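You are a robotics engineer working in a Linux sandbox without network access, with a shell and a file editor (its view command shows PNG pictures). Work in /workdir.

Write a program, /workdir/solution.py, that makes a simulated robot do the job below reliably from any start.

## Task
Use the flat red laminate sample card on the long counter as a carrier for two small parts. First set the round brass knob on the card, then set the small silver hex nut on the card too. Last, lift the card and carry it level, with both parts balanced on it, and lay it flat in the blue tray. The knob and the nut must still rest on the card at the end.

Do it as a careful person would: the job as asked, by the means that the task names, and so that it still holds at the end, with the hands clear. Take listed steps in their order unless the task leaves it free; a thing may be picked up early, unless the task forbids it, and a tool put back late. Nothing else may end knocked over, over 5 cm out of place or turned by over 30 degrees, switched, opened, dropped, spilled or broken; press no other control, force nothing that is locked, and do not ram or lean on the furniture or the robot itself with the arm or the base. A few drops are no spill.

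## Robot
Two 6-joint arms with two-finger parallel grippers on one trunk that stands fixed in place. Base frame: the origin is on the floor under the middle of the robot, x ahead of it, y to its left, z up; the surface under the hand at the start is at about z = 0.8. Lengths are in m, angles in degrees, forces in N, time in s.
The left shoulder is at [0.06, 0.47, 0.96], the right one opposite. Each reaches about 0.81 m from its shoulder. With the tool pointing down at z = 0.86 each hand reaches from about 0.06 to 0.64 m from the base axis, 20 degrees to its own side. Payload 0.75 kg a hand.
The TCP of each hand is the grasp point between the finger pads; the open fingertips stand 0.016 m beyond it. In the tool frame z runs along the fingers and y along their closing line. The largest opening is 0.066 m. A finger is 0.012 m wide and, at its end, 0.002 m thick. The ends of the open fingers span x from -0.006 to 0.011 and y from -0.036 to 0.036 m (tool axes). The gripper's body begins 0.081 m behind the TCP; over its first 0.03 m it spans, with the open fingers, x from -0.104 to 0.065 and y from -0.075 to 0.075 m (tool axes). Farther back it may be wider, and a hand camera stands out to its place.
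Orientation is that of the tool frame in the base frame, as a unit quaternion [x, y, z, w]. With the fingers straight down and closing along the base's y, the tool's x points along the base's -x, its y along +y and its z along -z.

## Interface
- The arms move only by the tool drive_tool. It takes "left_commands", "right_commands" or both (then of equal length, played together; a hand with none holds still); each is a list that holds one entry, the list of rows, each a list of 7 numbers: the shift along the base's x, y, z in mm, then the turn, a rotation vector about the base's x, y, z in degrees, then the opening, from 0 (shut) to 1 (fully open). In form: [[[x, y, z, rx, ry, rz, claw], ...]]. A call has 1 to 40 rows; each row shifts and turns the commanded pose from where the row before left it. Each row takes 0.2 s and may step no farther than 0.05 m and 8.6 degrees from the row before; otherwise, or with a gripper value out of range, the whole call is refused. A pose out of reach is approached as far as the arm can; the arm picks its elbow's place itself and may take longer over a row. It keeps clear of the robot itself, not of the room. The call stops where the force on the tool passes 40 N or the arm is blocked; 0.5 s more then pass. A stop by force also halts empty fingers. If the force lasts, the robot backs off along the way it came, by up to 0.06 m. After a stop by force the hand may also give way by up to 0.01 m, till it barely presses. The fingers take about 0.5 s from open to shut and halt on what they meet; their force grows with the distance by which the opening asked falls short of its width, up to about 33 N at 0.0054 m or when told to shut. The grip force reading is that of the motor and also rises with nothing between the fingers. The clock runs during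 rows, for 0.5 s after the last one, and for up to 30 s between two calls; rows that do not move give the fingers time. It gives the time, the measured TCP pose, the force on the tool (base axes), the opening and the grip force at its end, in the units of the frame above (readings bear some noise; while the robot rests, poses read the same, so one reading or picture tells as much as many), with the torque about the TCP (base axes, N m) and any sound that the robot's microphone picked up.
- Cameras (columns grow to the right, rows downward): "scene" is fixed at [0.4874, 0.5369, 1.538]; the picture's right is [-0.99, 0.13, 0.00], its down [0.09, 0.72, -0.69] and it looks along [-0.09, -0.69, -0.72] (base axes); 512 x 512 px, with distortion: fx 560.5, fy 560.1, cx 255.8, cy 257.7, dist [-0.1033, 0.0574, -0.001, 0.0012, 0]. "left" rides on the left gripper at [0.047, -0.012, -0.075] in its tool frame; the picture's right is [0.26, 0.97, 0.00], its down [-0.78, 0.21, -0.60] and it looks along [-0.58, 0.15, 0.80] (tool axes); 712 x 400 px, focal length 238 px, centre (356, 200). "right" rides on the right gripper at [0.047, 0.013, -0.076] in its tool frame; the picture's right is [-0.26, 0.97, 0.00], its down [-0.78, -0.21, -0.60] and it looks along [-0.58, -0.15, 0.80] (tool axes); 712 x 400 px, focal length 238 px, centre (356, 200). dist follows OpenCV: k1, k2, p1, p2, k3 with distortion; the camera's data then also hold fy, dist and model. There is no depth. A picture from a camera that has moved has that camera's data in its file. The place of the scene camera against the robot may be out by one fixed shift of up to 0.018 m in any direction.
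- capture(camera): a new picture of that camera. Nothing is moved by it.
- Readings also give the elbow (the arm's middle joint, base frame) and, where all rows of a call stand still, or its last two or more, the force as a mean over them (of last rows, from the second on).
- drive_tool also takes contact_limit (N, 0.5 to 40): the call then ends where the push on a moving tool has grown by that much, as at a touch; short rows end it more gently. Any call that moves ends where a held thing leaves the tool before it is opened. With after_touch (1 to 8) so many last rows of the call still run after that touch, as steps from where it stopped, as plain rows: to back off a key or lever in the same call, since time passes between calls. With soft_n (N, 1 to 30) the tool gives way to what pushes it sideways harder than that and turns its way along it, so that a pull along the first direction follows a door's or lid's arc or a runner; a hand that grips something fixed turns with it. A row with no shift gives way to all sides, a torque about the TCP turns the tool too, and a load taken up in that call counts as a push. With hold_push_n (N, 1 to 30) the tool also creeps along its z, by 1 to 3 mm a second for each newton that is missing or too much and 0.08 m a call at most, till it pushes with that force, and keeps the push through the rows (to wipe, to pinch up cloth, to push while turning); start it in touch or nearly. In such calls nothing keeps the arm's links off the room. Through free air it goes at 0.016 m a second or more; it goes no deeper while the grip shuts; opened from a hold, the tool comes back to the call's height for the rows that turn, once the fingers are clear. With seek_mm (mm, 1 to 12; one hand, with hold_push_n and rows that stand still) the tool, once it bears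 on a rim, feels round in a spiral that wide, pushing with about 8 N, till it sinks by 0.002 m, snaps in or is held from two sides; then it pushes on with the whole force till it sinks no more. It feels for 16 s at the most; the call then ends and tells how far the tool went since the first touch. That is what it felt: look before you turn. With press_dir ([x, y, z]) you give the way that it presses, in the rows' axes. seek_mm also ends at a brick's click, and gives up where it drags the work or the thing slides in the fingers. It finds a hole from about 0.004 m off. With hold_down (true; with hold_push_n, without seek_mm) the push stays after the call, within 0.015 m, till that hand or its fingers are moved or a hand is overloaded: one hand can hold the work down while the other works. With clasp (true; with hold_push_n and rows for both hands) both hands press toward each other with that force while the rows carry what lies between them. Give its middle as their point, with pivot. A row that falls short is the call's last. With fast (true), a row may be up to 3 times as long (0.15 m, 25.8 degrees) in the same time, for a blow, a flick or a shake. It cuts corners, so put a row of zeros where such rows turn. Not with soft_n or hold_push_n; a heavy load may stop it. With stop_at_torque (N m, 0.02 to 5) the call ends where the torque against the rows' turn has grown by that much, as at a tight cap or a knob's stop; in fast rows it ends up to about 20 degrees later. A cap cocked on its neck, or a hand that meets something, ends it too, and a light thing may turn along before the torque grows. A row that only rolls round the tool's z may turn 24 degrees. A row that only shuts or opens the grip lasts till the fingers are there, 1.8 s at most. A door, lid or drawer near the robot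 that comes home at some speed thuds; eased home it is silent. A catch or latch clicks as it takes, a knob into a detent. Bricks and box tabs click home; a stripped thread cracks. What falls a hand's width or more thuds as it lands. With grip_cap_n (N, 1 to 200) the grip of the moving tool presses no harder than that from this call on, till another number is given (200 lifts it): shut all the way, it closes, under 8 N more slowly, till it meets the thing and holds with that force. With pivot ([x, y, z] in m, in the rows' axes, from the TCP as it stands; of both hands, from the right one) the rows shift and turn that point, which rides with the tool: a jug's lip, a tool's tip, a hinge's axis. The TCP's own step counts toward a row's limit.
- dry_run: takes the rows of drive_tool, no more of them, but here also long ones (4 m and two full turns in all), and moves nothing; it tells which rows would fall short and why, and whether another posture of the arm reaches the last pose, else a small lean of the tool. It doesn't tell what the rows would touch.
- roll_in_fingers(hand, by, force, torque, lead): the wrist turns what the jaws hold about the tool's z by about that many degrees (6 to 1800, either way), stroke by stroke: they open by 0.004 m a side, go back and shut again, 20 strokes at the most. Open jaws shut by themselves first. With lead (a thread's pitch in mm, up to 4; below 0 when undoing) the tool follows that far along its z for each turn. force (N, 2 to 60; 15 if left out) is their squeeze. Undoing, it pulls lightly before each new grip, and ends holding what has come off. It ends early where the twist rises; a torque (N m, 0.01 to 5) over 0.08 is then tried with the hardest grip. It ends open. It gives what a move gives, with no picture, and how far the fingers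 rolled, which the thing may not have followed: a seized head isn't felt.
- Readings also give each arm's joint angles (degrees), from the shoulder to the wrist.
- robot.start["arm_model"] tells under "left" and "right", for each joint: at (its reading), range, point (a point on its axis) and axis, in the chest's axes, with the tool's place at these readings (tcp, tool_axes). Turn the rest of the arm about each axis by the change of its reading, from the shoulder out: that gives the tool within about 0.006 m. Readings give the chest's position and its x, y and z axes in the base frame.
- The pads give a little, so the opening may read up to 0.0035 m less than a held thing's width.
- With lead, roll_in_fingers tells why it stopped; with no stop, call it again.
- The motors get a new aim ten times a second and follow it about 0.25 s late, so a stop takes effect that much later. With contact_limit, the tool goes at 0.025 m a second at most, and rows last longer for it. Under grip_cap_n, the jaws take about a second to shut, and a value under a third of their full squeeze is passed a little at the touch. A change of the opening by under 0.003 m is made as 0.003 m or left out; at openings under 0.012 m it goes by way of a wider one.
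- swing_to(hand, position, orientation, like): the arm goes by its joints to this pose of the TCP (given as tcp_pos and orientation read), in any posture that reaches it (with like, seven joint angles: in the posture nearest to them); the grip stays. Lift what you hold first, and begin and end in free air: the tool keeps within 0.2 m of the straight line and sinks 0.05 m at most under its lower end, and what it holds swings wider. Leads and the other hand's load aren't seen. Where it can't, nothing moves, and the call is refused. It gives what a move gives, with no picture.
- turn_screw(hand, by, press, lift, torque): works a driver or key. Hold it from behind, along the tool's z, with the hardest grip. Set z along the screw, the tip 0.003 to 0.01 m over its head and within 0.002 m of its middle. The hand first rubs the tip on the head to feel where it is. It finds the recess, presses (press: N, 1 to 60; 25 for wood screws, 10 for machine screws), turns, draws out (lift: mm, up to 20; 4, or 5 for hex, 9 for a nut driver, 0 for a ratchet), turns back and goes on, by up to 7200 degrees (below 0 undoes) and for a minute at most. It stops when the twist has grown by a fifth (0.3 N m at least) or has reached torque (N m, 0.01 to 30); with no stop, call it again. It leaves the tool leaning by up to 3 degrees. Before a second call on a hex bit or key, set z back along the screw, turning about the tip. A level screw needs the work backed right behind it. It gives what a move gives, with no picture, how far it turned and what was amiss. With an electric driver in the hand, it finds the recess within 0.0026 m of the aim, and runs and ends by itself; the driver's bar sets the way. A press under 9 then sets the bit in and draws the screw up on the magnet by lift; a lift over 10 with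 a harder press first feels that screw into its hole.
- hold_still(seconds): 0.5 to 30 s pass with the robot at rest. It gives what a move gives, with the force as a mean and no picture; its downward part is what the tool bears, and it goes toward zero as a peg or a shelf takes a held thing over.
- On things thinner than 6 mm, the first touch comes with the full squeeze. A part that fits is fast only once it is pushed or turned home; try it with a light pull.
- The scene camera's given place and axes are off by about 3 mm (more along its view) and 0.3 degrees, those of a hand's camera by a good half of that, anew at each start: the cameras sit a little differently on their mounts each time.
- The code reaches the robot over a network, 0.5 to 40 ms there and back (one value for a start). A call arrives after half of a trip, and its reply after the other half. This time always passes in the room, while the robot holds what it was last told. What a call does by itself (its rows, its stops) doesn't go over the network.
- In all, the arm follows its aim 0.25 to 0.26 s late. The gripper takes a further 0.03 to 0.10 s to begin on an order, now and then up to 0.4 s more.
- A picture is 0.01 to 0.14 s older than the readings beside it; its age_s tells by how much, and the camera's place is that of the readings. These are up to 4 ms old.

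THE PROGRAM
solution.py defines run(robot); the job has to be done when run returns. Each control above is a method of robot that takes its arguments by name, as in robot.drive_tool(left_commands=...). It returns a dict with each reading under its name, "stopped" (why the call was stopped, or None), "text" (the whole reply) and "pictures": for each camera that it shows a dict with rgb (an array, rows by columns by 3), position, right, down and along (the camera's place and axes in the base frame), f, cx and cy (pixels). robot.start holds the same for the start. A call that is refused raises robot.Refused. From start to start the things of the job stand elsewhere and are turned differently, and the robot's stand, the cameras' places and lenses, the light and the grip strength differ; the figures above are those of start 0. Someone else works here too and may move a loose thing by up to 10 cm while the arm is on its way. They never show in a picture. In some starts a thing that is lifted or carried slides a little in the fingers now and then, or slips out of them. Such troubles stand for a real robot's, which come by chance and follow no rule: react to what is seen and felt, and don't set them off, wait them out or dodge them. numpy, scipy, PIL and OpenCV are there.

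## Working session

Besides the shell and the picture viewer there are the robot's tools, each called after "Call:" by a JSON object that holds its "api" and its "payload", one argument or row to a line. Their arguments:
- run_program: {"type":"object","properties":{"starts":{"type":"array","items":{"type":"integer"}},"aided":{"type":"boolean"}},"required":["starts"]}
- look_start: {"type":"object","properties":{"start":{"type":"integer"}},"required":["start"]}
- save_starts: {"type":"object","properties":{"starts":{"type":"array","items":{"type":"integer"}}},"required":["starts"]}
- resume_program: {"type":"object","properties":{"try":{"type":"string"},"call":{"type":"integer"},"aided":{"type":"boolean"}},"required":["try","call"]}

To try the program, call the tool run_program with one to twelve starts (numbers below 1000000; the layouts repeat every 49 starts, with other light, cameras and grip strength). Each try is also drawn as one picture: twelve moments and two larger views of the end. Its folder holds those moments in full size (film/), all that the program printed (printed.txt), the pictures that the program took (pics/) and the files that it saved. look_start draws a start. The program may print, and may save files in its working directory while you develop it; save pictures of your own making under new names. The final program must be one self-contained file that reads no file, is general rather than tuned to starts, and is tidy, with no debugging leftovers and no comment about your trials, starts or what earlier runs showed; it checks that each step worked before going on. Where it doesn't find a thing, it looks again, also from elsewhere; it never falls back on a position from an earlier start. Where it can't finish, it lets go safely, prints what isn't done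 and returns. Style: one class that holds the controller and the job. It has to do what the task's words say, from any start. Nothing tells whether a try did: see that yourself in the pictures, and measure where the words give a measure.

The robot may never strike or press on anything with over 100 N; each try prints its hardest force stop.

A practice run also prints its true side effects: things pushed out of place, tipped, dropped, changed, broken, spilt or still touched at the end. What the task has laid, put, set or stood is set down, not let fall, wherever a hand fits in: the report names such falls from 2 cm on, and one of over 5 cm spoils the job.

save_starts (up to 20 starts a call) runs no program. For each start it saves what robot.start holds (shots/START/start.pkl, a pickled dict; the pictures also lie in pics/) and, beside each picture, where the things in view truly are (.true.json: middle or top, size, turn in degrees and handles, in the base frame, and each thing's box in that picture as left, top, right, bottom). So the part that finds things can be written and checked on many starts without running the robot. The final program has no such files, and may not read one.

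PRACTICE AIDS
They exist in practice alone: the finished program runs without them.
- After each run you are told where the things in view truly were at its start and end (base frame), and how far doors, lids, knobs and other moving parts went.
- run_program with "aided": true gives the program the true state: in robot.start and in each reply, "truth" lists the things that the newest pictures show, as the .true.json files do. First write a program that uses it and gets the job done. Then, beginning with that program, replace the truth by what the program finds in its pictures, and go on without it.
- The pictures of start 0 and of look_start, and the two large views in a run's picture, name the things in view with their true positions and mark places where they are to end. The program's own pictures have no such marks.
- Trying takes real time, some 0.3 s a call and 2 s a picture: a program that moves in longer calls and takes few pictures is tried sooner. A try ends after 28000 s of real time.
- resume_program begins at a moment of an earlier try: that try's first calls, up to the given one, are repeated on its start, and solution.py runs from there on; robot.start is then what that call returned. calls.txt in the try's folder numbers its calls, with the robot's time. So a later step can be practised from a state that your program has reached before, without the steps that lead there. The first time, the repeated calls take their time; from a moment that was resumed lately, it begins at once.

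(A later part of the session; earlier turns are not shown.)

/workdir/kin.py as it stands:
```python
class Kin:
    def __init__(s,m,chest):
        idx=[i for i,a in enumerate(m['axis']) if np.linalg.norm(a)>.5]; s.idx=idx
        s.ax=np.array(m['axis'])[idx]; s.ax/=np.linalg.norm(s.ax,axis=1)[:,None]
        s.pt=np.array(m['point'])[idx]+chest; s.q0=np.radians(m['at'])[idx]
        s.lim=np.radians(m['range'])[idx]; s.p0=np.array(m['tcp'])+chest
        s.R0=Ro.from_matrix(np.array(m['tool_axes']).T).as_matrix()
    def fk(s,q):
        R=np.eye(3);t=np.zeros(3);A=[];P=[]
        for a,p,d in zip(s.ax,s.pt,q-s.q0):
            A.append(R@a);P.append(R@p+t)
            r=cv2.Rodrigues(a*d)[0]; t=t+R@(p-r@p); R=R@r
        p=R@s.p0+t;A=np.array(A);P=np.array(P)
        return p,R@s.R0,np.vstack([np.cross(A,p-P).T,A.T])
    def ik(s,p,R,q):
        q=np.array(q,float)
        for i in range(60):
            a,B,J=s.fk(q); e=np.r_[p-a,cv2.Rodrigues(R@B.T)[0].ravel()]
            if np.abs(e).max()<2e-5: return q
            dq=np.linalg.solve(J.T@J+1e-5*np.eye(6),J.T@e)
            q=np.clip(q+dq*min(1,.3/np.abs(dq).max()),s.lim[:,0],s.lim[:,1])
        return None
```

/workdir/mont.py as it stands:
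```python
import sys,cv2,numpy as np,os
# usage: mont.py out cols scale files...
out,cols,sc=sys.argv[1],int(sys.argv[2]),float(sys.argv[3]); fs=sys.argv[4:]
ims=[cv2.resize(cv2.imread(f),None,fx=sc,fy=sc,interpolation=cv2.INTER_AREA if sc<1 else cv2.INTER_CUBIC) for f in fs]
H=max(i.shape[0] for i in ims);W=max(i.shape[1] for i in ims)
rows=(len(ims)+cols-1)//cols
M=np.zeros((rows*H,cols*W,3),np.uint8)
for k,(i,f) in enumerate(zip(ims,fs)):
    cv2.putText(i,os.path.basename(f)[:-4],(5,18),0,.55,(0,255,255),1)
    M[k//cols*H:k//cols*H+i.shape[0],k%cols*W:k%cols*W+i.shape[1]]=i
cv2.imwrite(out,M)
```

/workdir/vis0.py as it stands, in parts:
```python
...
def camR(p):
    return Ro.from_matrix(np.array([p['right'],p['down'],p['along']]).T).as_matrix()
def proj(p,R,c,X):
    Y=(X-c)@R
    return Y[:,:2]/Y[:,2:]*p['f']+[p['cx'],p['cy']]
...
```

View /workdir/m.png

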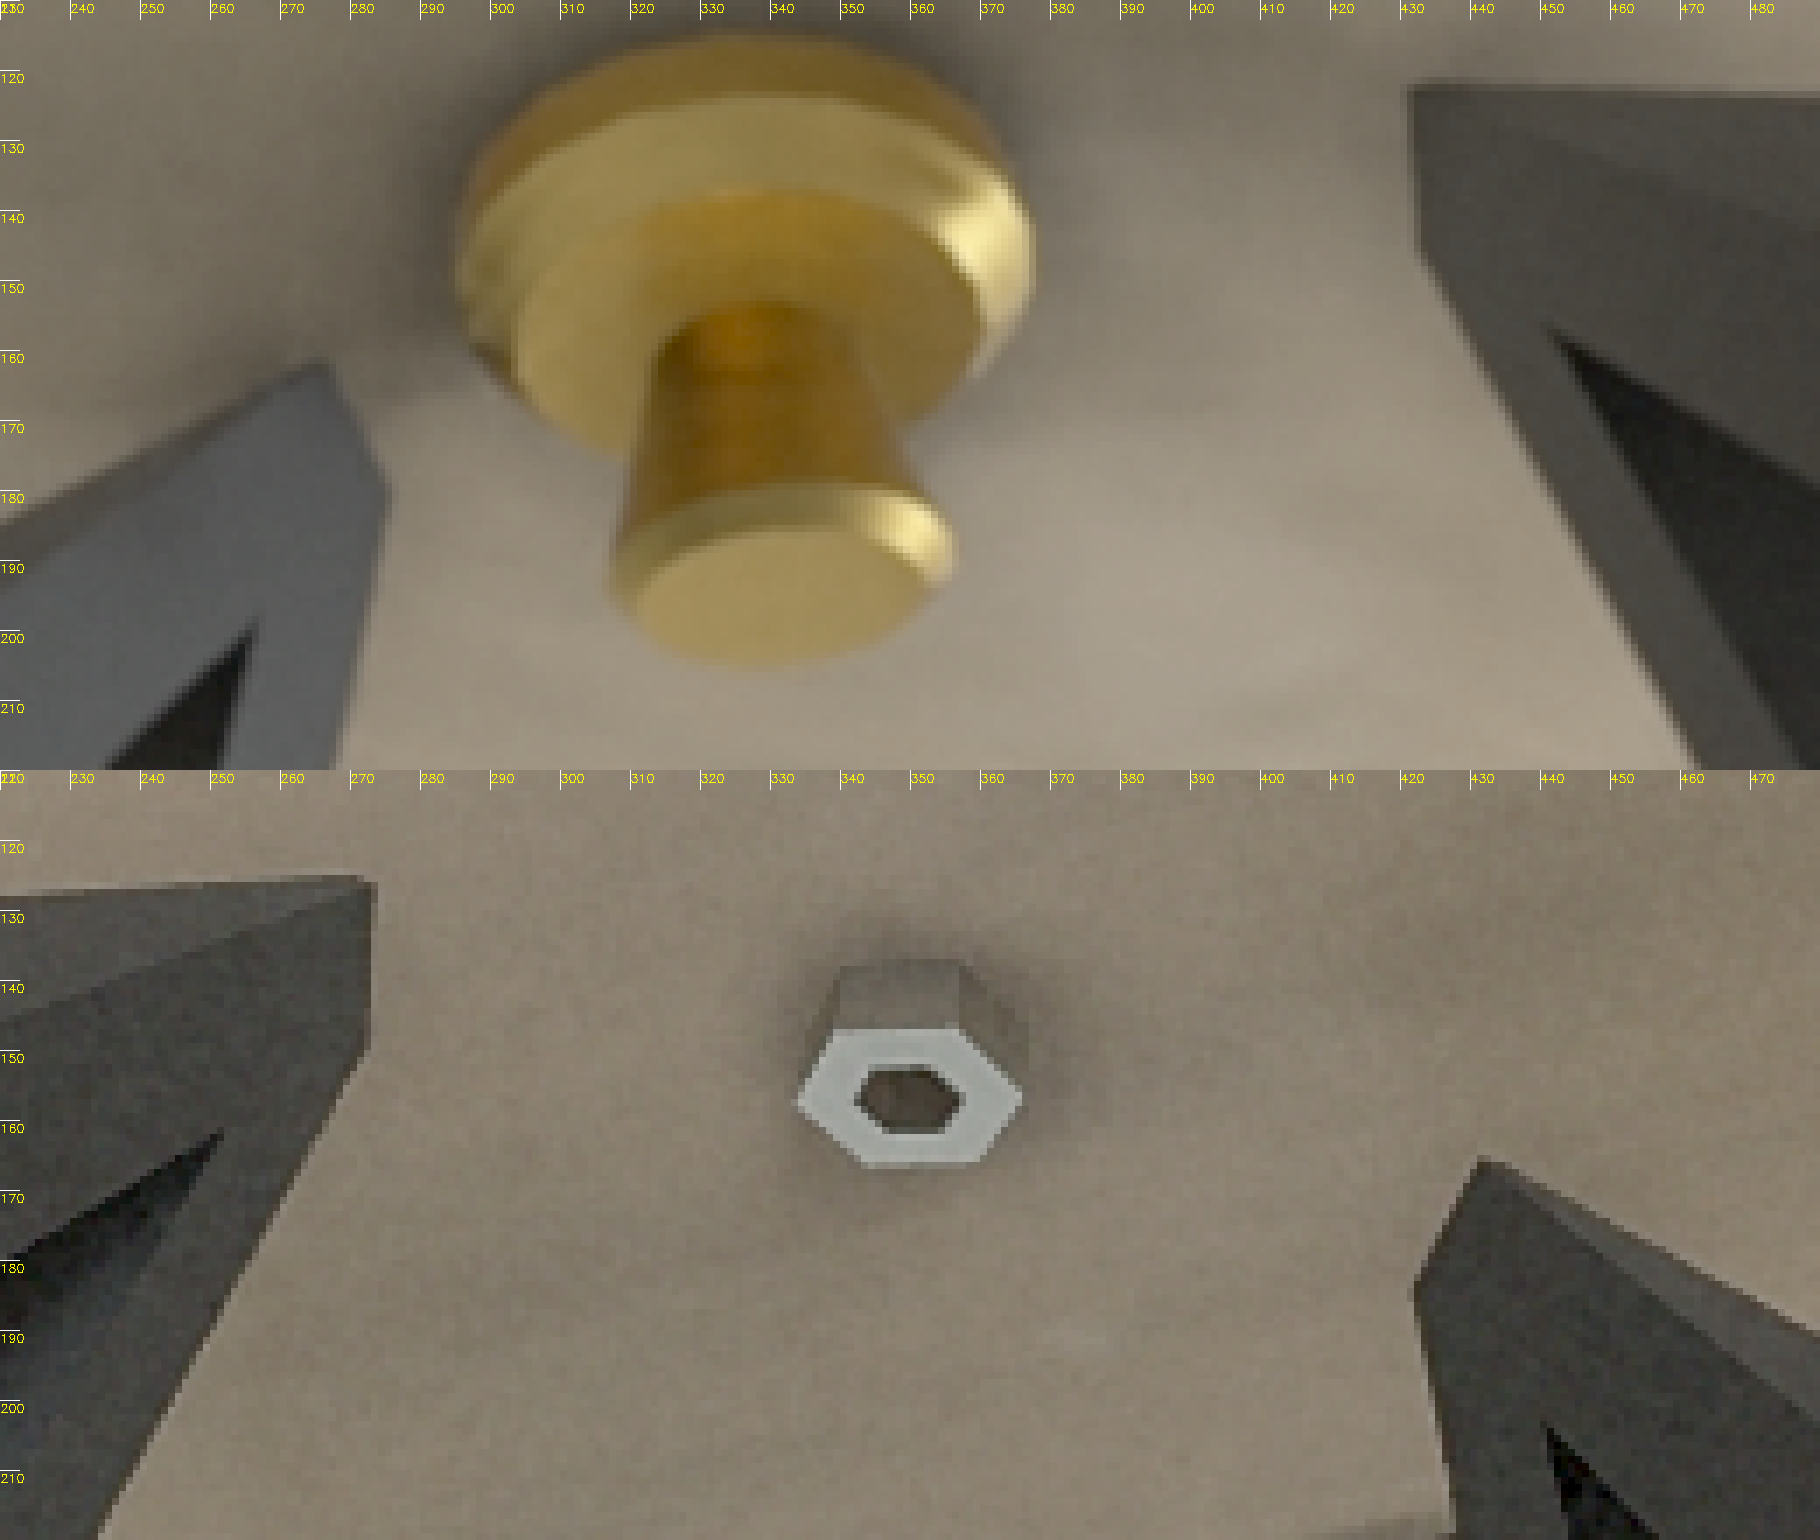

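```bash
cd /workdir; cat > an4.py <<'E'
from vis1 import *
from scipy.optimize import minimize
# mean mount
M={}
for c in['left','right']:
    P=[];Rs=[]
    for s in range(49):
        st=pickle.load(open(f'shots/{s}/start.pkl','rb'));p=st['pictures'][c]; Rt=Ro.from_quat(st[c+'_orientation'])
        P.append(Rt.inv().apply(p['position']-st[c+'_tcp_pos'])); Rs.append((Rt.inv()*Ro.from_matrix(camR(p))).as_quat())
    M[c]=(np.mean(P,0),Ro.from_quat(Rs).mean().as_matrix()); print(c,(M[c][0]*1000).round(2).tolist(),np.std(P,0)*1000)
def hit(c,u,y):
    o,R=M[c]; d=R@[(u[0]-356)/237.9,(u[1]-200)/237.9,1]; return (o+d*(y-o[1])/d[1])*1000
for u,y in [((276,161),-.033),((285,180),-.033),((431,122),.033),((433,146),.033),((278,220),-.033),((473,220),.033)]: print('r',u,hit('right',u,y))
for u,y in [((273.5,126),-.033),((272.5,149),-.033),((431,164.5),.033),((422,183),.033),((234,220),-.033),((427.5,220),.033)]: print('l',u,hit('left',u,y))
# spread of the finger outline between starts
for c in ['left','right']:
    ims=np.array([cv2.cvtColor(cv2.imread(f'shots/{s}/pics/000_{c}.png'),cv2.COLOR_BGR2GRAY) for s in range(49)]).astype(np.float32)
    g=np.mean([np.minimum(np.hypot(cv2.Sobel(np.log(i+10),-1,1,0),cv2.Sobel(np.log(i+10),-1,0,1)),2) for i in ims],0)
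    cv2.imwrite(f'e_{c}.png',np.clip(g*250,0,255))
E
python3 an4.py; python3 mont.py m.png 1 2 e_left.png e_right.png
```

```text
left [47.11, -12.53, -75.88] [0.5 0.4 0.2]
right [47.1, 12.47, -74.85] [0.4 0.4 0.2]
r (276, 161) [  9.9 -33.   17.3]
r (285, 180) [  0.4 -33.   16.6]
r (431, 122) [ 9.3 33.  18.6]
r (433, 146) [-1.  33.  18.3]
r (278, 220) [ -5.  -33.   -4.6]
r (473, 220) [ -4.5  33.  -24.3]
l (273.5, 126) [ 11.8 -33.    6.4]
l (272.5, 149) [  2.6 -33.    6.9]
l (431, 164.5) [ 6.6 33.  19.1]
l (422, 183) [-3.3 33.  18.7]
l (234, 220) [ -1.5 -33.  -28.5]
l (427.5, 220) [-8.7 33.  -1.6][ WARN:0@1.036] global loadsave.cpp:1063 imwrite_ Unsupported depth image for selected encoder is fallbacked to CV_8U.
```

View /workdir/m.png

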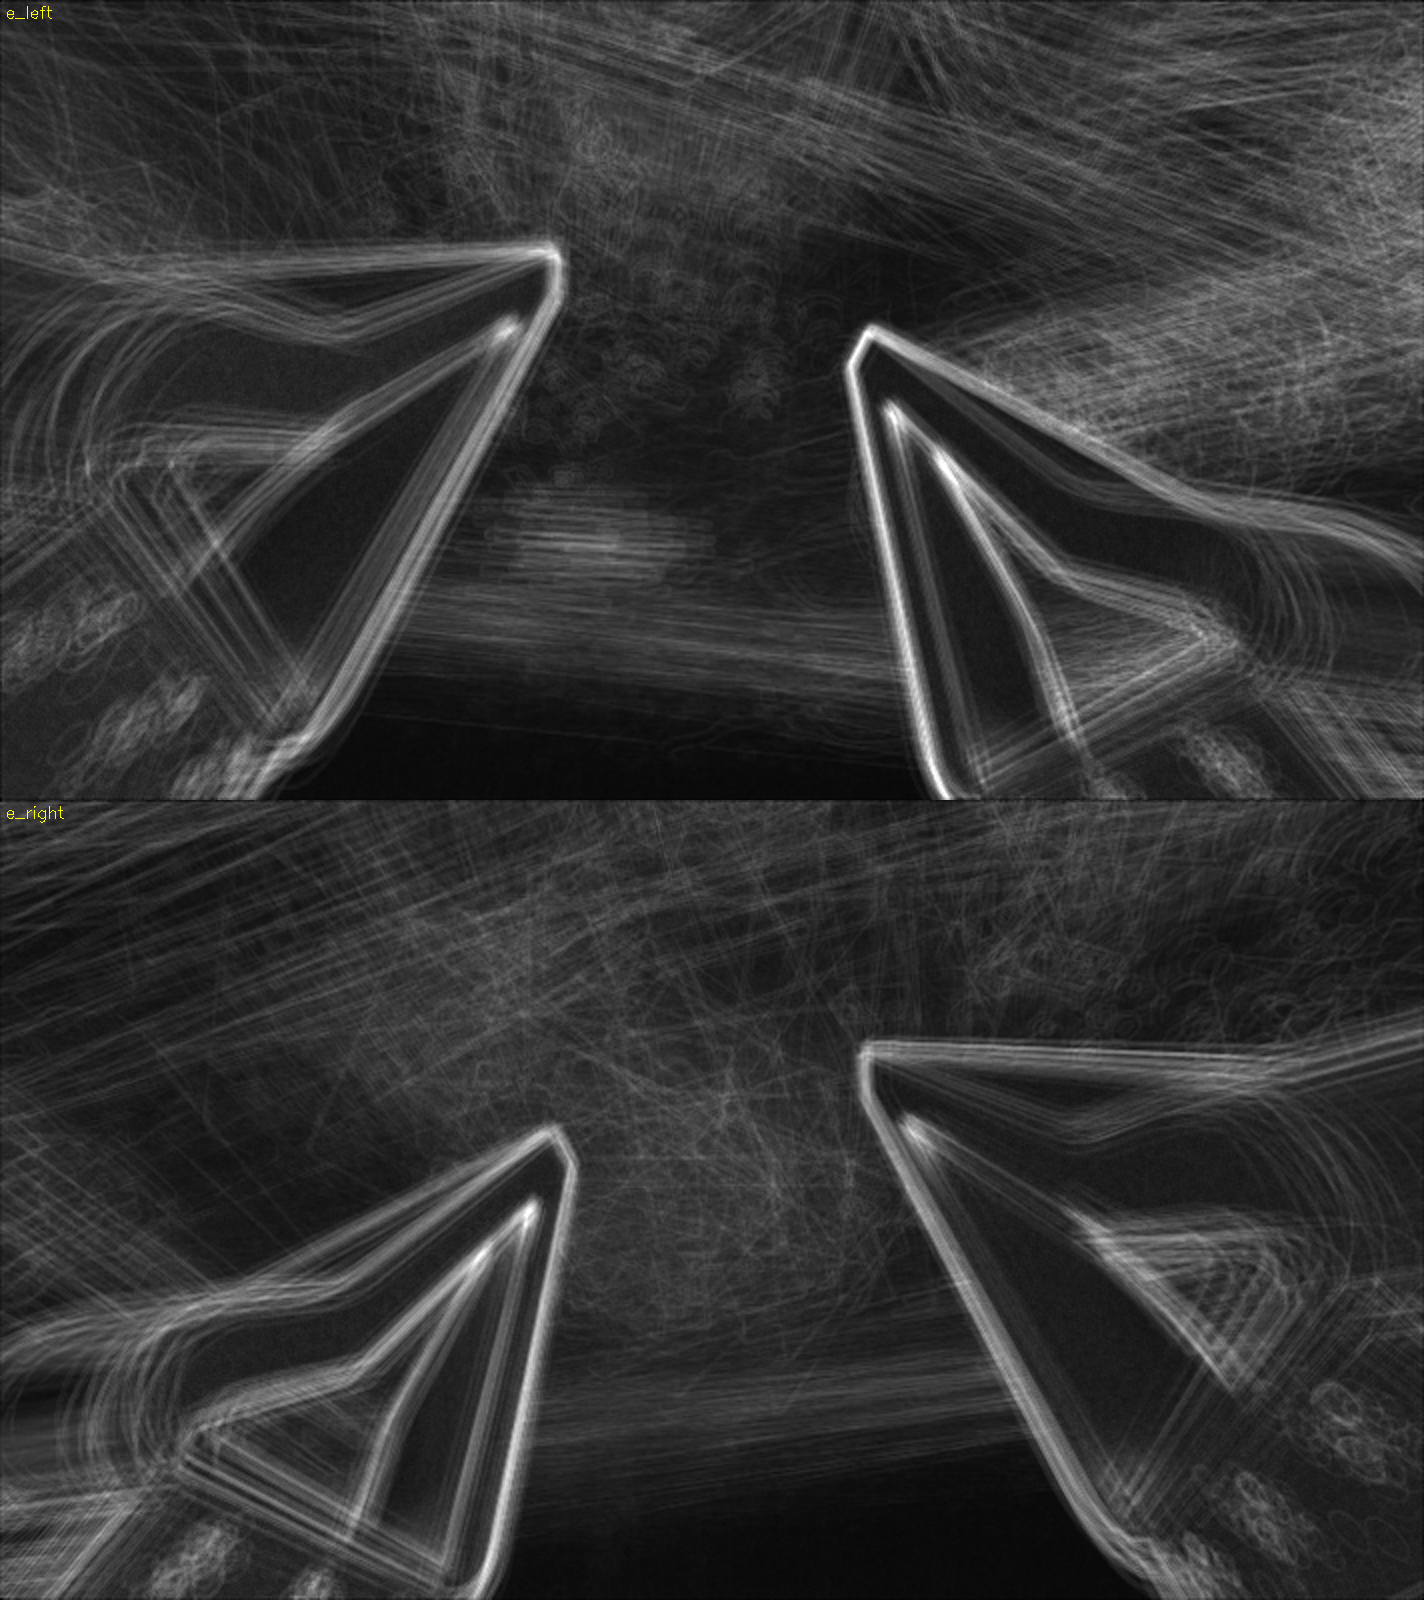

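```bash
cd /workdir; cat > an5.py <<'E'
from vis1 import *
exec(open('kin.py').read())
np.set_printoptions(precision=2,suppress=True,linewidth=200)
for d in ['runs/005_start4']:
    s0=pickle.load(open('shots/'+d.split('start')[1]+'/start.pkl','rb'))
    K={h:Kin(s0['arm_model'][h],np.array(s0['chest position'])) for h in('left','right')}
    prev={h:K[h].q0 for h in K}
    for tag,r in pickle.load(open(d+'/log.pkl','rb')):
        if '_cmd' not in r: continue
        h,p,qt=r['_cmd'];k=K[h]
        q=k.ik(np.array(r[h+'_tcp_pos']),Ro.from_quat(r[h+'_orientation']).as_matrix(),np.radians(r[h+'_joint angles'])[k.idx])
        c=k.ik(p,Ro.from_quat(qt).as_matrix(),q)
        J=k.fk(q)[2]; tau=J.T@np.r_[r[h+'_ft_force'],r[h+'_wrist_torque']]
        print(h[0],'q',np.degrees(q).round(),'mv',np.degrees(q-prev[h]).round(1),'c-q',np.degrees(c-q),'tau',tau,'dz %.1f'%((r[h+'_tcp_pos'][2]-p[2])*1e3)); prev[h]=q
E
python3 an5.py
```

```text
l q [ 73. -14. 108.   1.  86.  13.] mv [ 19.5 -37.1  44.9   0.7  -8.1 -40.3] c-q [ 0.85 -0.66  1.35 -0.71 -1.12  0.64] tau [-0.31 -0.16 -4.65 -0.23 -2.57  0.01] dz 3.8
r q [ 73. -14. 109.   0.  86.  14.] mv [ 33.2 -19.4  28.8   0.2  -9.1 -26.4] c-q [ 0.18 -0.81  0.76 -0.3  -0.93 -0.21] tau [-0.19  0.09 -3.65 -0.05 -2.06  0.05] dz 0.0
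l q [ 66.   9. 108.  -2.  31.   5.] mv [ -6.9  22.7  -0.3  -2.6 -55.4  -8. ] c-q [ 0.47  1.29 -0.97 -2.93 -0.7   2.97] tau [ 0.18  0.69  4.91  0.02  2.87 -0.04] dz 3.0
l q [ 66.  14. 111.  -3.  22.   5.] mv [-0.   4.7  3.1 -0.7 -8.8  0.6] c-q [ 0.49  1.49 -0.16 -4.03 -0.7   4.41] tau [-0.25 -3.15 -3.05 -0.01 -0.86  0.04] dz 10.0
l q [ 61.  18. 103.  11.  32. -18.] mv [ -5.    4.8  -7.9  13.6   9.5 -23.7] c-q [ 0.23  1.35 -1.03 -2.16 -0.76  2.01] tau [ 0.88  0.76  5.26 -0.13  2.65 -0.05] dz 5.0
l q [ 68.  27.  83. -10.  55.  35.] mv [  7.4   8.3 -19.5 -20.7  23.7  53. ] c-q [ 0.2   1.45 -1.8  -0.39  0.97  0.48] tau [-0.3   1.62  5.87  0.25  3.41 -0.06] dz 3.4
l q [62. 43. 53.  1. 84. -6.] mv [ -6.5  16.1 -30.   10.7  28.2 -40.6] c-q [ 0.31  1.01 -1.22 -1.04  0.03  0.09] tau [0.42 3.46 7.6  0.04 5.41 0.01] dz 3.3
l q [66. 39. 59. -2. 78. 28.] mv [ 4.2 -4.1  5.8 -3.4 -5.3 34.2] c-q [ 0.27 -1.47 -0.46 -0.62  0.18  0.2 ] tau [-0.11 -2.16 -7.62 -0.12 -5.7  -0.02] dz -16.5
l q [66. 24. 86. -8. 57. 28.] mv [ -0.2 -15.2  27.1  -5.2 -21.6  -0.1] c-q [ 0.13 -1.11 -0.39 -0.8   0.1   0.61] tau [ 1.03 -0.16 -5.86  0.09 -3.9   0.05] dz -12.3
l q [64. 45. 47.  1. 88.  3.] mv [ -1.6  21.4 -39.4   8.4  31.6 -25.6] c-q [ 0.18  1.35 -1.9  -0.87  0.81  0.15] tau [0.55 3.42 7.82 0.07 6.16 0.02] dz 3.2
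l q [64. 45. 46.  1. 89.  3.] mv [-0.   0.2 -0.8 -0.   0.7  0. ] c-q [ 0.19  1.11 -1.61 -0.84  0.6   0.14] tau [0.43 3.92 7.52 0.06 5.6  0.02] dz 2.4
l q [56. 26. 80.  1. 76. -1.] mv [ -7.4 -19.6  34.2   0.1 -13.   -3. ] c-q [ 0.24 -1.49  0.47 -1.   -0.8   0.5 ] tau [ 0.13 -0.62 -6.23  0.23 -4.25  0.06] dz -9.7
l q [56. 27. 87.  1. 65. -0.] mv [  0.    1.9   7.1   0.1 -11.4   0.1] c-q [ 0.23  1.37 -0.27 -1.06 -0.46  0.43] tau [ 0.22 -3.3  -3.27  0.15 -0.71  0.04] dz 9.9
l q [56. 29. 89.  1. 61. -1.] mv [-0.   1.6  1.6  0.  -3.2 -0.1] c-q [ 0.26  1.6  -0.64 -1.09 -0.33  0.52] tau [-0.06 -2.29 -2.11  0.06 -0.33  0.04] dz 10.1
l q [56. 30. 89.  1. 60. -1.] mv [ 0.   1.1  0.3  0.  -1.4 -0. ] c-q [ 0.25  1.49 -0.47 -1.1  -0.38  0.54] tau [ 0.39 -2.89 -2.84  0.18 -0.6   0.05] dz 10.0
l q [56. 31. 89.  1. 59. -1.] mv [ 0.   0.6  0.2  0.  -0.7 -0. ] c-q [ 0.24  1.41 -0.43 -1.11 -0.35  0.55] tau [ 0.11 -2.94 -2.42  0.09 -0.32  0.01] dz 9.6
l q [57. 31. 90.  1. 58. -0.] mv [ 0.   0.3  0.5 -0.2 -0.9  0.1] c-q [ 0.21  1.58 -0.73 -0.94 -0.16  0.44] tau [-0.02 -2.8  -2.75  0.05 -0.59  0.03] dz 9.6
l q [56. 32. 90.  1. 58. -1.] mv [-0.   0.7  0.1  0.1 -0.7 -0.1] c-q [ 0.23  1.42 -0.63 -1.01 -0.21  0.51] tau [ 0.01 -2.69 -2.74  0.04 -0.65  0.02] dz 8.8
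l q [56. 32. 90.  1. 57. -1.] mv [-0.   0.4  0.1  0.  -0.6 -0.1] c-q [ 0.27  1.49 -0.6  -1.02 -0.3   0.56] tau [-0.01 -2.81 -2.52  0.03 -0.42  0.03] dz 9.5
l q [56. 25. 81.  1. 76. -1.] mv [-0.  -6.7 -8.8 -0.  18.4 -0. ] c-q [ 0.31 -1.42 -0.64 -1.02 -0.28  0.58] tau [ 0.06  4.33  2.64  0.05 -0.32  0.02] dz -14.6
l q [57. 25. 82.  1. 74. -1.] mv [ 0.1  0.   0.4 -0.1 -1.6  0.1] c-q [ 0.23 -0.72  0.41 -0.89 -0.79  0.48] tau [ 0.01 -0.95 -4.97  0.08 -3.05 -0.02] dz -3.8
l q [48. 54. 31.  1. 86. -1.] mv [ -8.9  28.1 -51.2   0.   12.3  -0.1] c-q [ 0.23  0.96 -1.48 -0.92  0.18  0.56] tau [ 0.62  1.7   3.82  0.09  4.04 -0.  ] dz 1.8
l q [48. 57. 38.  1. 76. -1.] mv [ -0.    3.    7.    0.1 -10.4  -0. ] c-q [ 0.26  0.86 -0.76 -1.01 -0.03  0.57] tau [ 0.4  -1.27  0.56  0.02  1.53 -0.02] dz 4.9
l q [48. 61. 32.  1. 77. -1.] mv [ 0.   4.  -5.1 -0.   1.4  0. ] c-q [ 0.26  1.51 -2.71 -0.99  1.02  0.54] tau [ 0.21  4.87  8.2  -0.04  7.25 -0.02] dz 1.3
l q [48. 61. 32.  1. 76. -1.] mv [-0.   0.3  0.  -0.  -1.  -0. ] c-q [ 0.27  1.44 -1.35 -0.98  0.34  0.55] tau [-0.07 -4.1  -3.15 -0.05 -1.31 -0.04] dz 8.1
l q [48. 61. 33.  1. 75. -1.] mv [-0.   0.2  0.6  0.  -0.8 -0. ] c-q [ 0.28  1.46 -1.39 -0.98  0.36  0.58] tau [ 0.28 -4.4  -3.24  0.07 -1.23  0.03] dz 8.1
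l q [48. 61. 34.  1. 74. -1.] mv [ 0.   0.1  1.3 -0.  -1.2  0. ] c-q [ 0.26  1.52 -2.12 -0.97  0.77  0.58] tau [ 0.31 -3.36 -2.57  0.09 -1.02  0.03] dz 4.8
l q [48. 61. 35.  1. 74. -1.] mv [-0.  -0.1  0.7  0.  -0.8 -0. ] c-q [ 0.28  1.86 -2.3  -0.99  0.87  0.61] tau [ 0.65 -3.82 -3.03  0.17 -1.27 -0.04] dz 7.5
l q [48. 61. 35.  1. 73. -1.] mv [-0.1  0.3  0.2  0.2 -0.4 -0.1] c-q [ 0.34  1.84 -2.03 -1.16  0.56  0.72] tau [ 0.33 -7.02 -5.15  0.28 -1.9  -0.04] dz 8.7
l q [47. 56. 31.  1. 86. -0.] mv [-0.  -5.4 -4.  -0.1 12.5  0.3] c-q [ 0.36 -1.41 -2.15 -1.1   0.8   0.42] tau [-0.01  5.33  3.33  0.02  0.72 -0.03] dz -26.9
l q [48. 33. 60.  1. 79. -0.] mv [  0.1 -22.6  28.5  -0.   -6.5   0. ] c-q [ 0.61 -2.07  0.57 -1.15 -0.65  0.8 ] tau [-0.32 -1.69 -7.21 -0.06 -5.53 -0.05] dz -16.6
l q [ 73. -13. 108.   1.  86.  13.] mv [ 25.4 -46.8  48.1  -0.4   7.   13.3] c-q [ 0.52 -0.95  1.44 -0.64 -0.83  0.56] tau [-0.39 -0.28 -4.9  -0.32 -3.36 -0.04] dz 2.8
r q [ 64.  41.  50.  -1.  92. -39.] mv [ -9.2  54.4 -58.5  -1.7   6.1 -53.1] c-q [ 0.12  0.44 -0.9  -0.86 -0.01 -0.05] tau [0.24 2.3  5.94 0.26 4.54 0.03] dz -0.5
r q [ 64.  42.  57.  -1.  84. -40.] mv [-0.1  1.   6.8  0.1 -8.2 -0.1] c-q [ 0.19  0.56 -0.23 -1.   -0.41  0.34] tau [-0.03 -2.32 -1.85  0.09 -0.33  0.02] dz 4.1
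r q [ 58.  13. 108.  18.  34. -31.] mv [ -6.4 -29.1  51.6  18.9 -49.9   8.4] c-q [ 0.37 -1.19 -0.24 -1.8  -0.75  1.83] tau [-0.04  0.44 -4.27  0.22 -2.31 -0.05] dz -11.4
r q [63. 21. 88.  1. 56.  0.] mv [  5.6   8.4 -20.6 -17.1  21.5  31.2] c-q [ 0.32  1.02 -1.3  -0.76  0.28  0.73] tau [-0.41  1.42  4.88 -0.09  2.67  0.01] dz 1.5
r q [ 54.  19. 103.  20.  37. -40.] mv [ -8.9  -1.9  15.7  19.5 -18.5 -39.8] c-q [ 0.2  -1.32 -0.21 -1.01 -0.93  0.89] tau [ 0.27  0.77 -4.22  0.35 -2.38 -0.07] dz -12.7
r q [ 72.  18. 100. -31.  47.  71.] mv [ 18.1  -1.3  -3.1 -51.6  10.3 110.4] c-q [-0.03  1.12 -1.39  0.04  0.35  0.34] tau [-1.76  0.58  3.85  0.34  2.13  0.05] dz 1.7
r q [59. 45. 47.  2. 93. 20.] mv [-13.   26.8 -53.7  33.3  45.7 -50.3] c-q [-0.12  1.19 -2.13 -0.19  1.06 -0.21] tau [ 0.16  2.42  6.11 -0.1   4.91  0.  ] dz 0.3
r q [61. 35. 66. -1. 78. 20.] mv [  1.1  -9.9  19.5  -2.6 -15.2   0.2] c-q [ 0.21 -1.4  -0.81 -0.49  0.13  0.43] tau [-0.29 -0.19 -5.52 -0.03 -4.47 -0.03] dz -17.1
r q [61. 35. 68. -1. 76. 21.] mv [-0.  -0.1  1.4 -0.  -2.1  0. ] c-q [ 0.21 -0.85 -0.69 -0.47  0.18  0.45] tau [-0.33 -1.06 -4.86 -0.08 -3.39 -0.02] dz -11.4Traceback (most recent call last):
  File "/workdir/an5.py", line 14, in <module>
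    print(h[0],'q',np.degrees(q).round(),'mv',np.degrees(q-prev[h]).round(1),'c-q',np.degrees(c-q),'tau',tau,'dz %.1f'%((r[h+'_tcp_pos'][2]-p[2])*1e3)); prev[h]=q
                                                                                              ~^~
TypeError: unsupported operand type(s) for -: 'NoneType' and 'float'
```

```bash
cd /workdir; cat > an5.py <<'E'
from vis1 import *
exec(open('kin.py').read())
np.set_printoptions(precision=2,suppress=True,linewidth=200)
for d in sorted(glob.glob('runs/005_*')):
  s0=pickle.load(open('shots/'+d.split('start')[1]+'/start.pkl','rb'))
  log=pickle.load(open(d+'/log.pkl','rb'))
  for h in('left','right'):
    k=Kin(s0['arm_model'][h],np.array(s0['chest position'])); prev=k.q0; D=[]
    off=Ro.from_quat(s0[h+'_orientation']).inv()*Ro.from_quat([0,1,0,0])
    for tag,r in log:
        if '_cmd' not in r or r['_cmd'][0]!=h: continue
        _,p,qt=r['_cmd']
        q=k.ik(np.array(r[h+'_tcp_pos']),Ro.from_quat(r[h+'_orientation']).as_matrix(),np.radians(r[h+'_joint angles'])[k.idx])
        c=k.ik(p,(Ro.from_quat(qt)*off).as_matrix(),q)
        if c is not None and p[2]>.83: D.append((q,c-q,q-prev,k.fk(q)))
        prev=q
    Q=np.array([x[0] for x in D]);E=np.degrees([x[1] for x in D]);M=np.degrees([x[2] for x in D])
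    Ji=np.array([np.degrees(np.linalg.inv(x[3][2])[:,:3]) for x in D])/1000
    lev=np.array([np.abs(x[3][2][2]) for x in D])
    A=[];y=[];who=[]
    for n in range(len(D)):
        for j in range(6):
            if abs(M[n,j])<3: continue
            a=np.zeros(3+18); a[:3]=-Ji[n,j]; a[3+j]=np.sign(M[n,j]); 
            if j in(1,2,4): a[9+j]=np.sign(M[n,j])*(lev[n,j]-[0,.5,.3,0,.05][j]); a[15+j]=lev[n,j]
            A.append(a);y.append(E[n,j]);who.append(j)
    A=np.array(A);y=np.array(y);who=np.array(who)
    x=np.linalg.solve(A.T@A+1e-3*np.eye(21),A.T@y); r=y-A@x
    print(d[5:],h,'p0',x[:3],'band',x[3:9],'slope',x[[10,11,13]],'sag',x[[16,17,19]],'rms',np.array([r[who==j].std() for j in range(6)]))
E
python3 an5.py
```

```text
005_start1 left p0 [1.1  1.96 5.76] band [0.23 1.01 0.31 0.19 0.14 0.17] slope [1.8  0.54 1.52] sag [-2.44 -0.1  -4.95] rms [0.09 0.22 0.38 0.25 0.27 0.32]
005_start1 right p0 [-0.82  0.39  3.23] band [0.06 1.12 0.96 0.07 0.13 0.03] slope [ 2.77 -6.99 -0.43] sag [-2.29 -1.7  -0.51] rms [0.07 0.22 0.63 0.22 0.34 0.16]
005_start10 left p0 [2.75 3.66 8.27] band [0.17 1.21 0.39 0.01 0.16 0.15] slope [ 1.43 -0.82  0.14] sag [-2.74  0.39 -2.73] rms [0.08 0.12 0.21 0.19 0.24 0.32]
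005_start10 right p0 [-1.41 -3.29  6.38] band [ 0.07  1.19  0.39 -0.1   0.21  0.15] slope [1.46 5.34 2.91] sag [-2.81 -0.42  9.15] rms [0.11 0.25 0.33 0.18 0.2  0.12]
005_start22 left p0 [1.05 3.85 6.71] band [0.15 1.23 0.71 0.06 0.25 0.04] slope [ 1.66 -1.72 -2.59] sag [-2.8  -0.01 -2.05] rms [0.16 0.19 0.3  0.15 0.24 0.32]
005_start22 right p0 [ 1.61 -0.74  3.23] band [ 0.01  1.11  0.7  -0.31  0.17 -0.01] slope [ 0.66 -4.37 -0.42] sag [-1.4  -2.42  5.6 ] rms [0.14 0.49 0.52 0.32 0.21 0.48]
005_start4 left p0 [1.49 3.15 7.77] band [ 0.11  1.32  0.61 -0.12  0.24 -0.08] slope [ 0.89 -0.04 -0.  ] sag [-2.56 -0.28 -0.39] rms [0.11 0.12 0.21 0.12 0.22 0.35]
005_start4 right p0 [-0.63 -2.61  5.82] band [ 0.13  1.17  0.62 -0.16  0.31  0.33] slope [ 1.16 -5.12  1.15] sag [-2.56 -0.8   2.04] rms [0.1  0.2  0.53 0.33 0.29 0.24]
```

```bash
cd /workdir; cat > an6.py <<'E'
from vis1 import *
np.set_printoptions(precision=2,suppress=True,linewidth=200)
p0={'f':237.9,'cx':355.5,'cy':199.5}
def segs(m,w=.0659):
    x0,y0,x1,z1,x3,x4,t,dw=m; S=[]
    for s in(-1,1):
        h=w/2+dw
        P=np.array([[x0,s*(h+y0),-.012],[x1,s*(h+t),z1],[x1,s*h,z1],[x3,s*h,z1],[x4,s*h,-.04]])
        S+=[(P[0],P[1],s,14),(P[2],P[3],s,10),(P[3],P[4],s,20)]
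    pts=np.vstack([np.linspace(a,b,n+4)[2:-2] for a,b,s,n in S]); d=np.vstack([np.tile((b-a)*s,(n,1)) for a,b,s,n in S])
    return pts,d
m=np.array([.015,.018,.0095,.016,-.0005,-.009,.002,0])
D=[]
for s in range(49):
    st=pickle.load(open(f'shots/{s}/start.pkl','rb'))
    for c in['left','right']:
        p=st['pictures'][c]; Rt=Ro.from_quat(st[c+'_orientation'])
        D.append(dict(c=c,o=Rt.inv().apply(p['position']-st[c+'_tcp_pos']),R=(Rt.inv()*Ro.from_matrix(camR(p))).as_matrix(),L=np.log(cv2.GaussianBlur(p['rgb'].astype(np.float32),(0,0),.7)+10),t=np.zeros(3),rgb=p['rgb']))
def line(d,m,t):
    P,T=segs(m); u=proj(p0,d['R'],d['o']+t,P); v=proj(p0,d['R'],d['o']+t,P+T*.01)-u
    n=np.c_[v[:,1],-v[:,0]]; return u,n/np.linalg.norm(n,axis=1)[:,None]
for it,rad in enumerate([12,10,6,3,3]):
    ts=np.arange(-rad,rad+.01,.25)
    for d in D:
        u,n=line(d,m,d['t']); S=u[:,None]+ts[None,:,None]*n[:,None]
        v=map_coordinates(d['L'][...,0],[S[...,1],S[...,0]],order=1,mode='nearest')
        g=np.abs(v[:,4:]-v[:,:-4]); k=g.argmax(1); d['e']=u+ts[2:-2][k][:,None]*n; d['w']=g.max(1)>.1
    def rs(d,m,t):
        u,n=line(d,m,t); r=((d['e']-u)*n).sum(1)*d['w']; return np.r_[r/np.sqrt(1+(r/(rad/4))**2)**.8,t/.001*.5]
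    for k in range(1):
        def jac(f,x): 
            r=f(x); return r,np.array([(f(x+e*1e-5)-r)/1e-5 for e in np.eye(len(x))]).T
        for gn in range(6):
            H=np.eye(8)*1e3;b=np.zeros(8);keep=[]
            for d in D:
                r,J=jac(lambda x:rs(d,x[:8],x[8:]),np.r_[m,d['t']]); A,B=J[:,:8],J[:,8:]
                Bi=np.linalg.pinv(B); H+=A.T@(A-B@Bi@A); b+=A.T@(r-B@Bi@r); keep.append((Bi,A,r))
            H[7,7]+=1e12
            dm=-np.linalg.solve(H,b)*.7; m=m+dm
            for d,(Bi,A,r) in zip(D,keep): d['t']=d['t']-Bi@(r*.7+A@dm)
    print(m*1000,np.median([np.median(np.abs(rs(d,m,d['t']))) for d in D]))
for c in['left','right']:
    T=np.array([d['t'] for d in D if d['c']==c])*1000;O=np.array([d['o'] for d in D if d['c']==c])*1000
    print(c,'shift mean',T.mean(0),'sd',T.std(0),'abs sd',(T+O).std(0),'max',np.abs(T).max(0))
ims=[]
for d in D[:6]:
    im=cv2.resize(d['rgb'][100:330,150:560,::-1],None,fx=2,fy=2)
    for u in line(d,m,d['t'])[0]: cv2.circle(im,tuple(((u-[150,100]+.5)*2).astype(int)),1,(0,255,0),-1)
    ims.append(im)
cv2.imwrite('m.png',np.vstack([np.hstack(ims[i:i+2]) for i in (0,2,4)]))
E
time python3 an6.py
```

```text
[ 15.51  12.02   9.1   15.48  -0.28 -10.36   2.63   0.  ] 0.6155853062509677
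[ 15.34  12.42   9.02  15.41  -0.13 -10.85   2.84   0.  ] 0.5496623885876288
[ 15.62  11.65   9.35  15.32  -0.01 -11.34   2.14   0.  ] 0.3535397594528831
[ 16.06  12.11  10.12  15.36   0.52 -11.12   1.56   0.  ] 0.24358751060112163
[ 15.86  12.72  10.06  15.49   0.47 -11.25   1.6    0.  ] 0.23273085204709704
left shift mean [1.32 0.51 0.93] sd [1.4  1.04 1.51] abs sd [1.24 0.94 1.52] max [4.4  3.33 4.27]
right shift mean [ 1.29 -0.27 -0.47] sd [1.38 1.18 1.38] abs sd [1.25 1.04 1.37] max [4.75 4.64 3.69]
real	0m7.428s
user	0m6.670s
sys	0m0.621s
```

View /workdir/m.png

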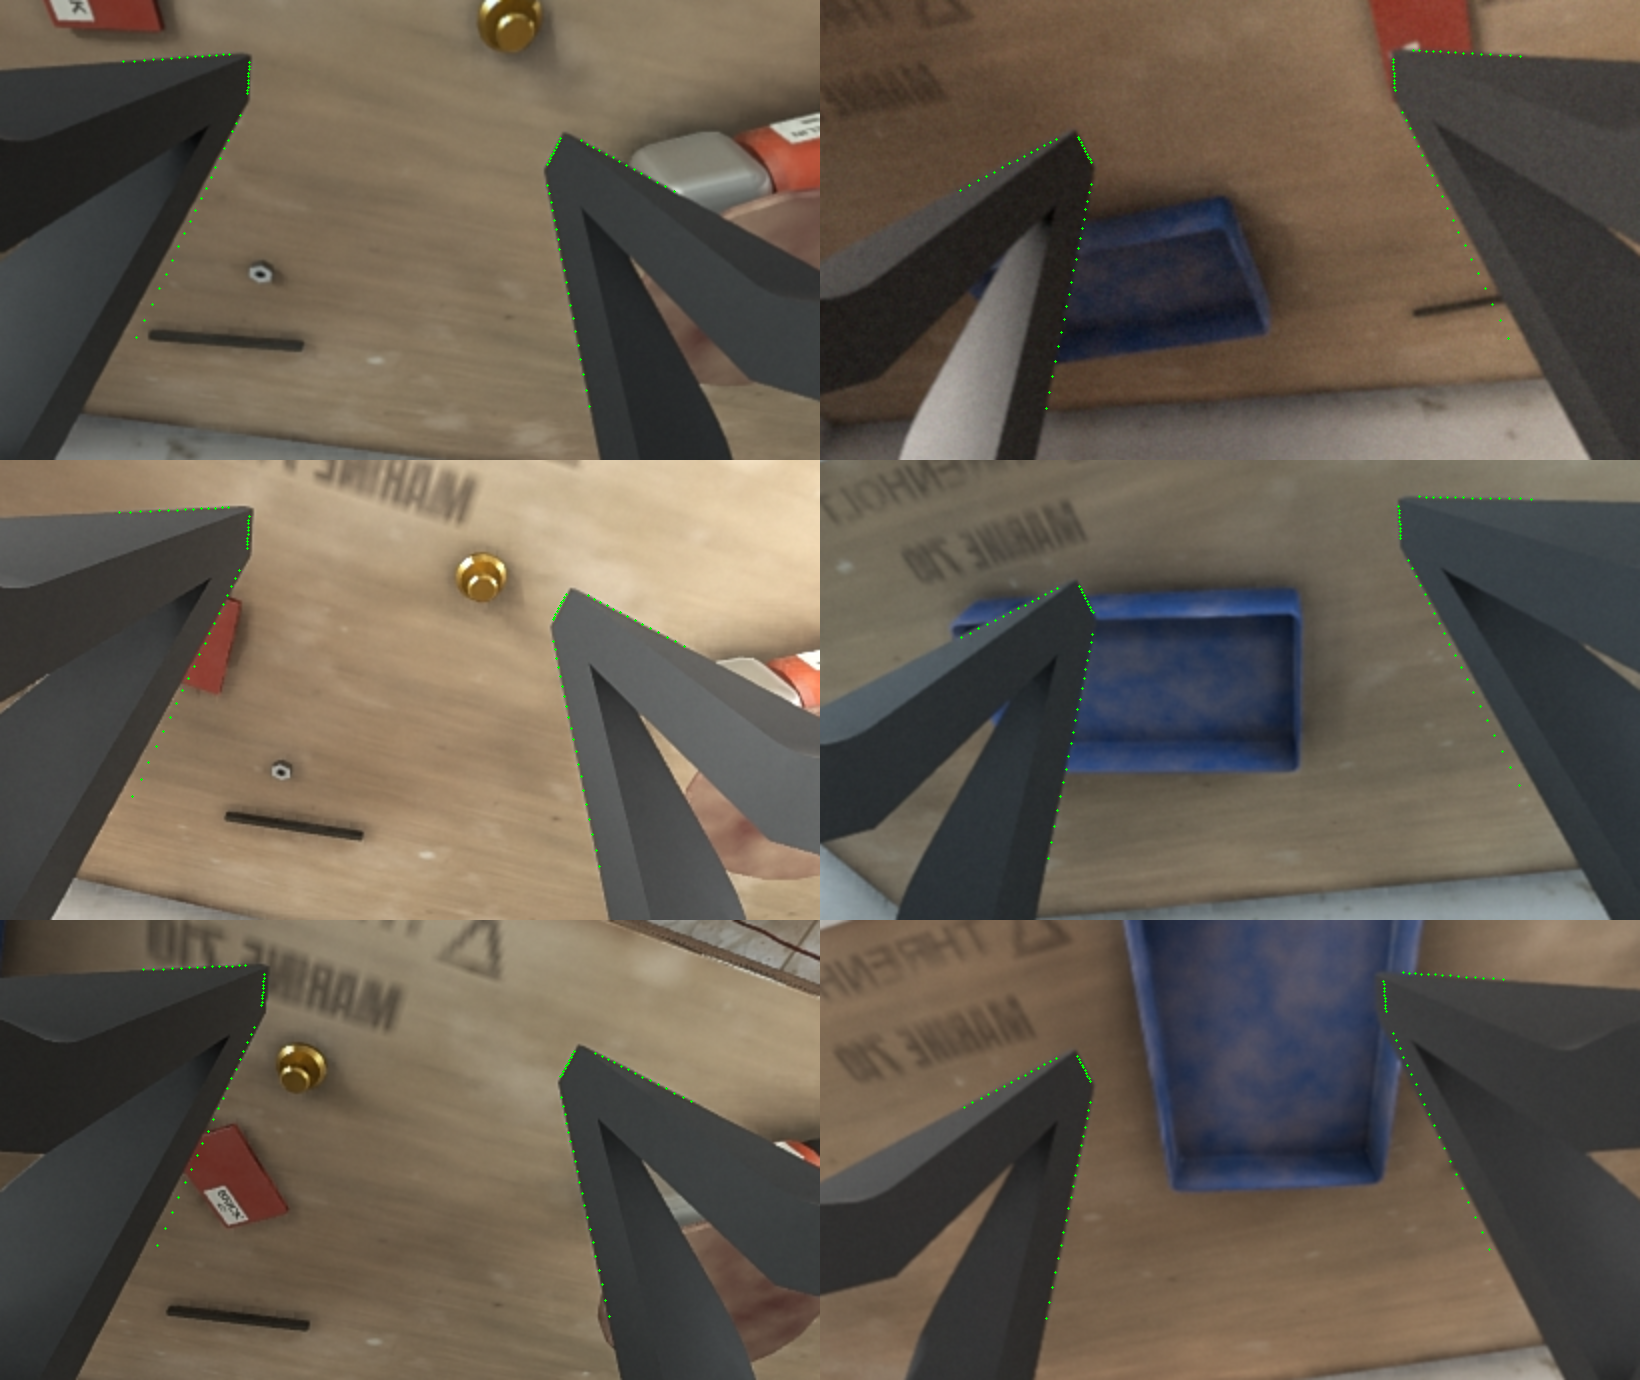

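```bash
cd /workdir; sed -i 's/x0,y0,x1,z1,x3,x4,t,dw=m; S=\[\]/x0,y0,x1,z1,x3,x4,t,y4=m; S=[]/; s/h=w\/2+dw/h=w\/2/; s/\[x4,s\*h,-.04\]/[x4,s*(h+y4),-.04]/; /H\[7,7\]+=1e12/d; s/^m=np.array.*/m=np.array([.015,.013,.0093,.016,0,-.009,.002,.003])/; s/\[12,10,6,3,3\]/[12,10,8,6,3,3,3,3]/' an6.py; python3 an6.py
```

```text
[ 14.4   15.11   7.87  15.35  -0.56 -19.43   6.18   5.11] 0.25504779965170676
[ 14.35  14.99   8.05  15.39  -0.6  -20.56   5.47   5.51] 0.21558021352650708
[ 14.61  14.37   8.37  15.4   -0.55 -20.5    4.71   5.51] 0.2196044755723925
[ 14.82  14.32   8.78  15.44  -0.36 -20.3    4.02   5.5 ] 0.2254323282988156
[ 15.57  14.46   9.83  15.56   0.4  -19.58   3.12   5.51] 0.21352950793474612
[ 15.56  14.55   9.84  15.56   0.41 -19.54   3.14   5.5 ] 0.22148910052547321
[ 15.58  14.5    9.84  15.56   0.41 -19.52   3.17   5.49] 0.22778860672984164
[ 15.54  14.56   9.8   15.62   0.37 -19.58   3.17   5.5 ] 0.2311038661065864
left shift mean [1.6  0.15 0.62] sd [1.43 1.05 1.76] abs sd [1.29 0.97 1.75] max [4.81 2.4  5.51]
right shift mean [ 1.26  0.3  -0.13] sd [1.69 1.16 2.78] abs sd [1.63 1.08 2.8 ] max [ 4.47  2.65 10.84]
```

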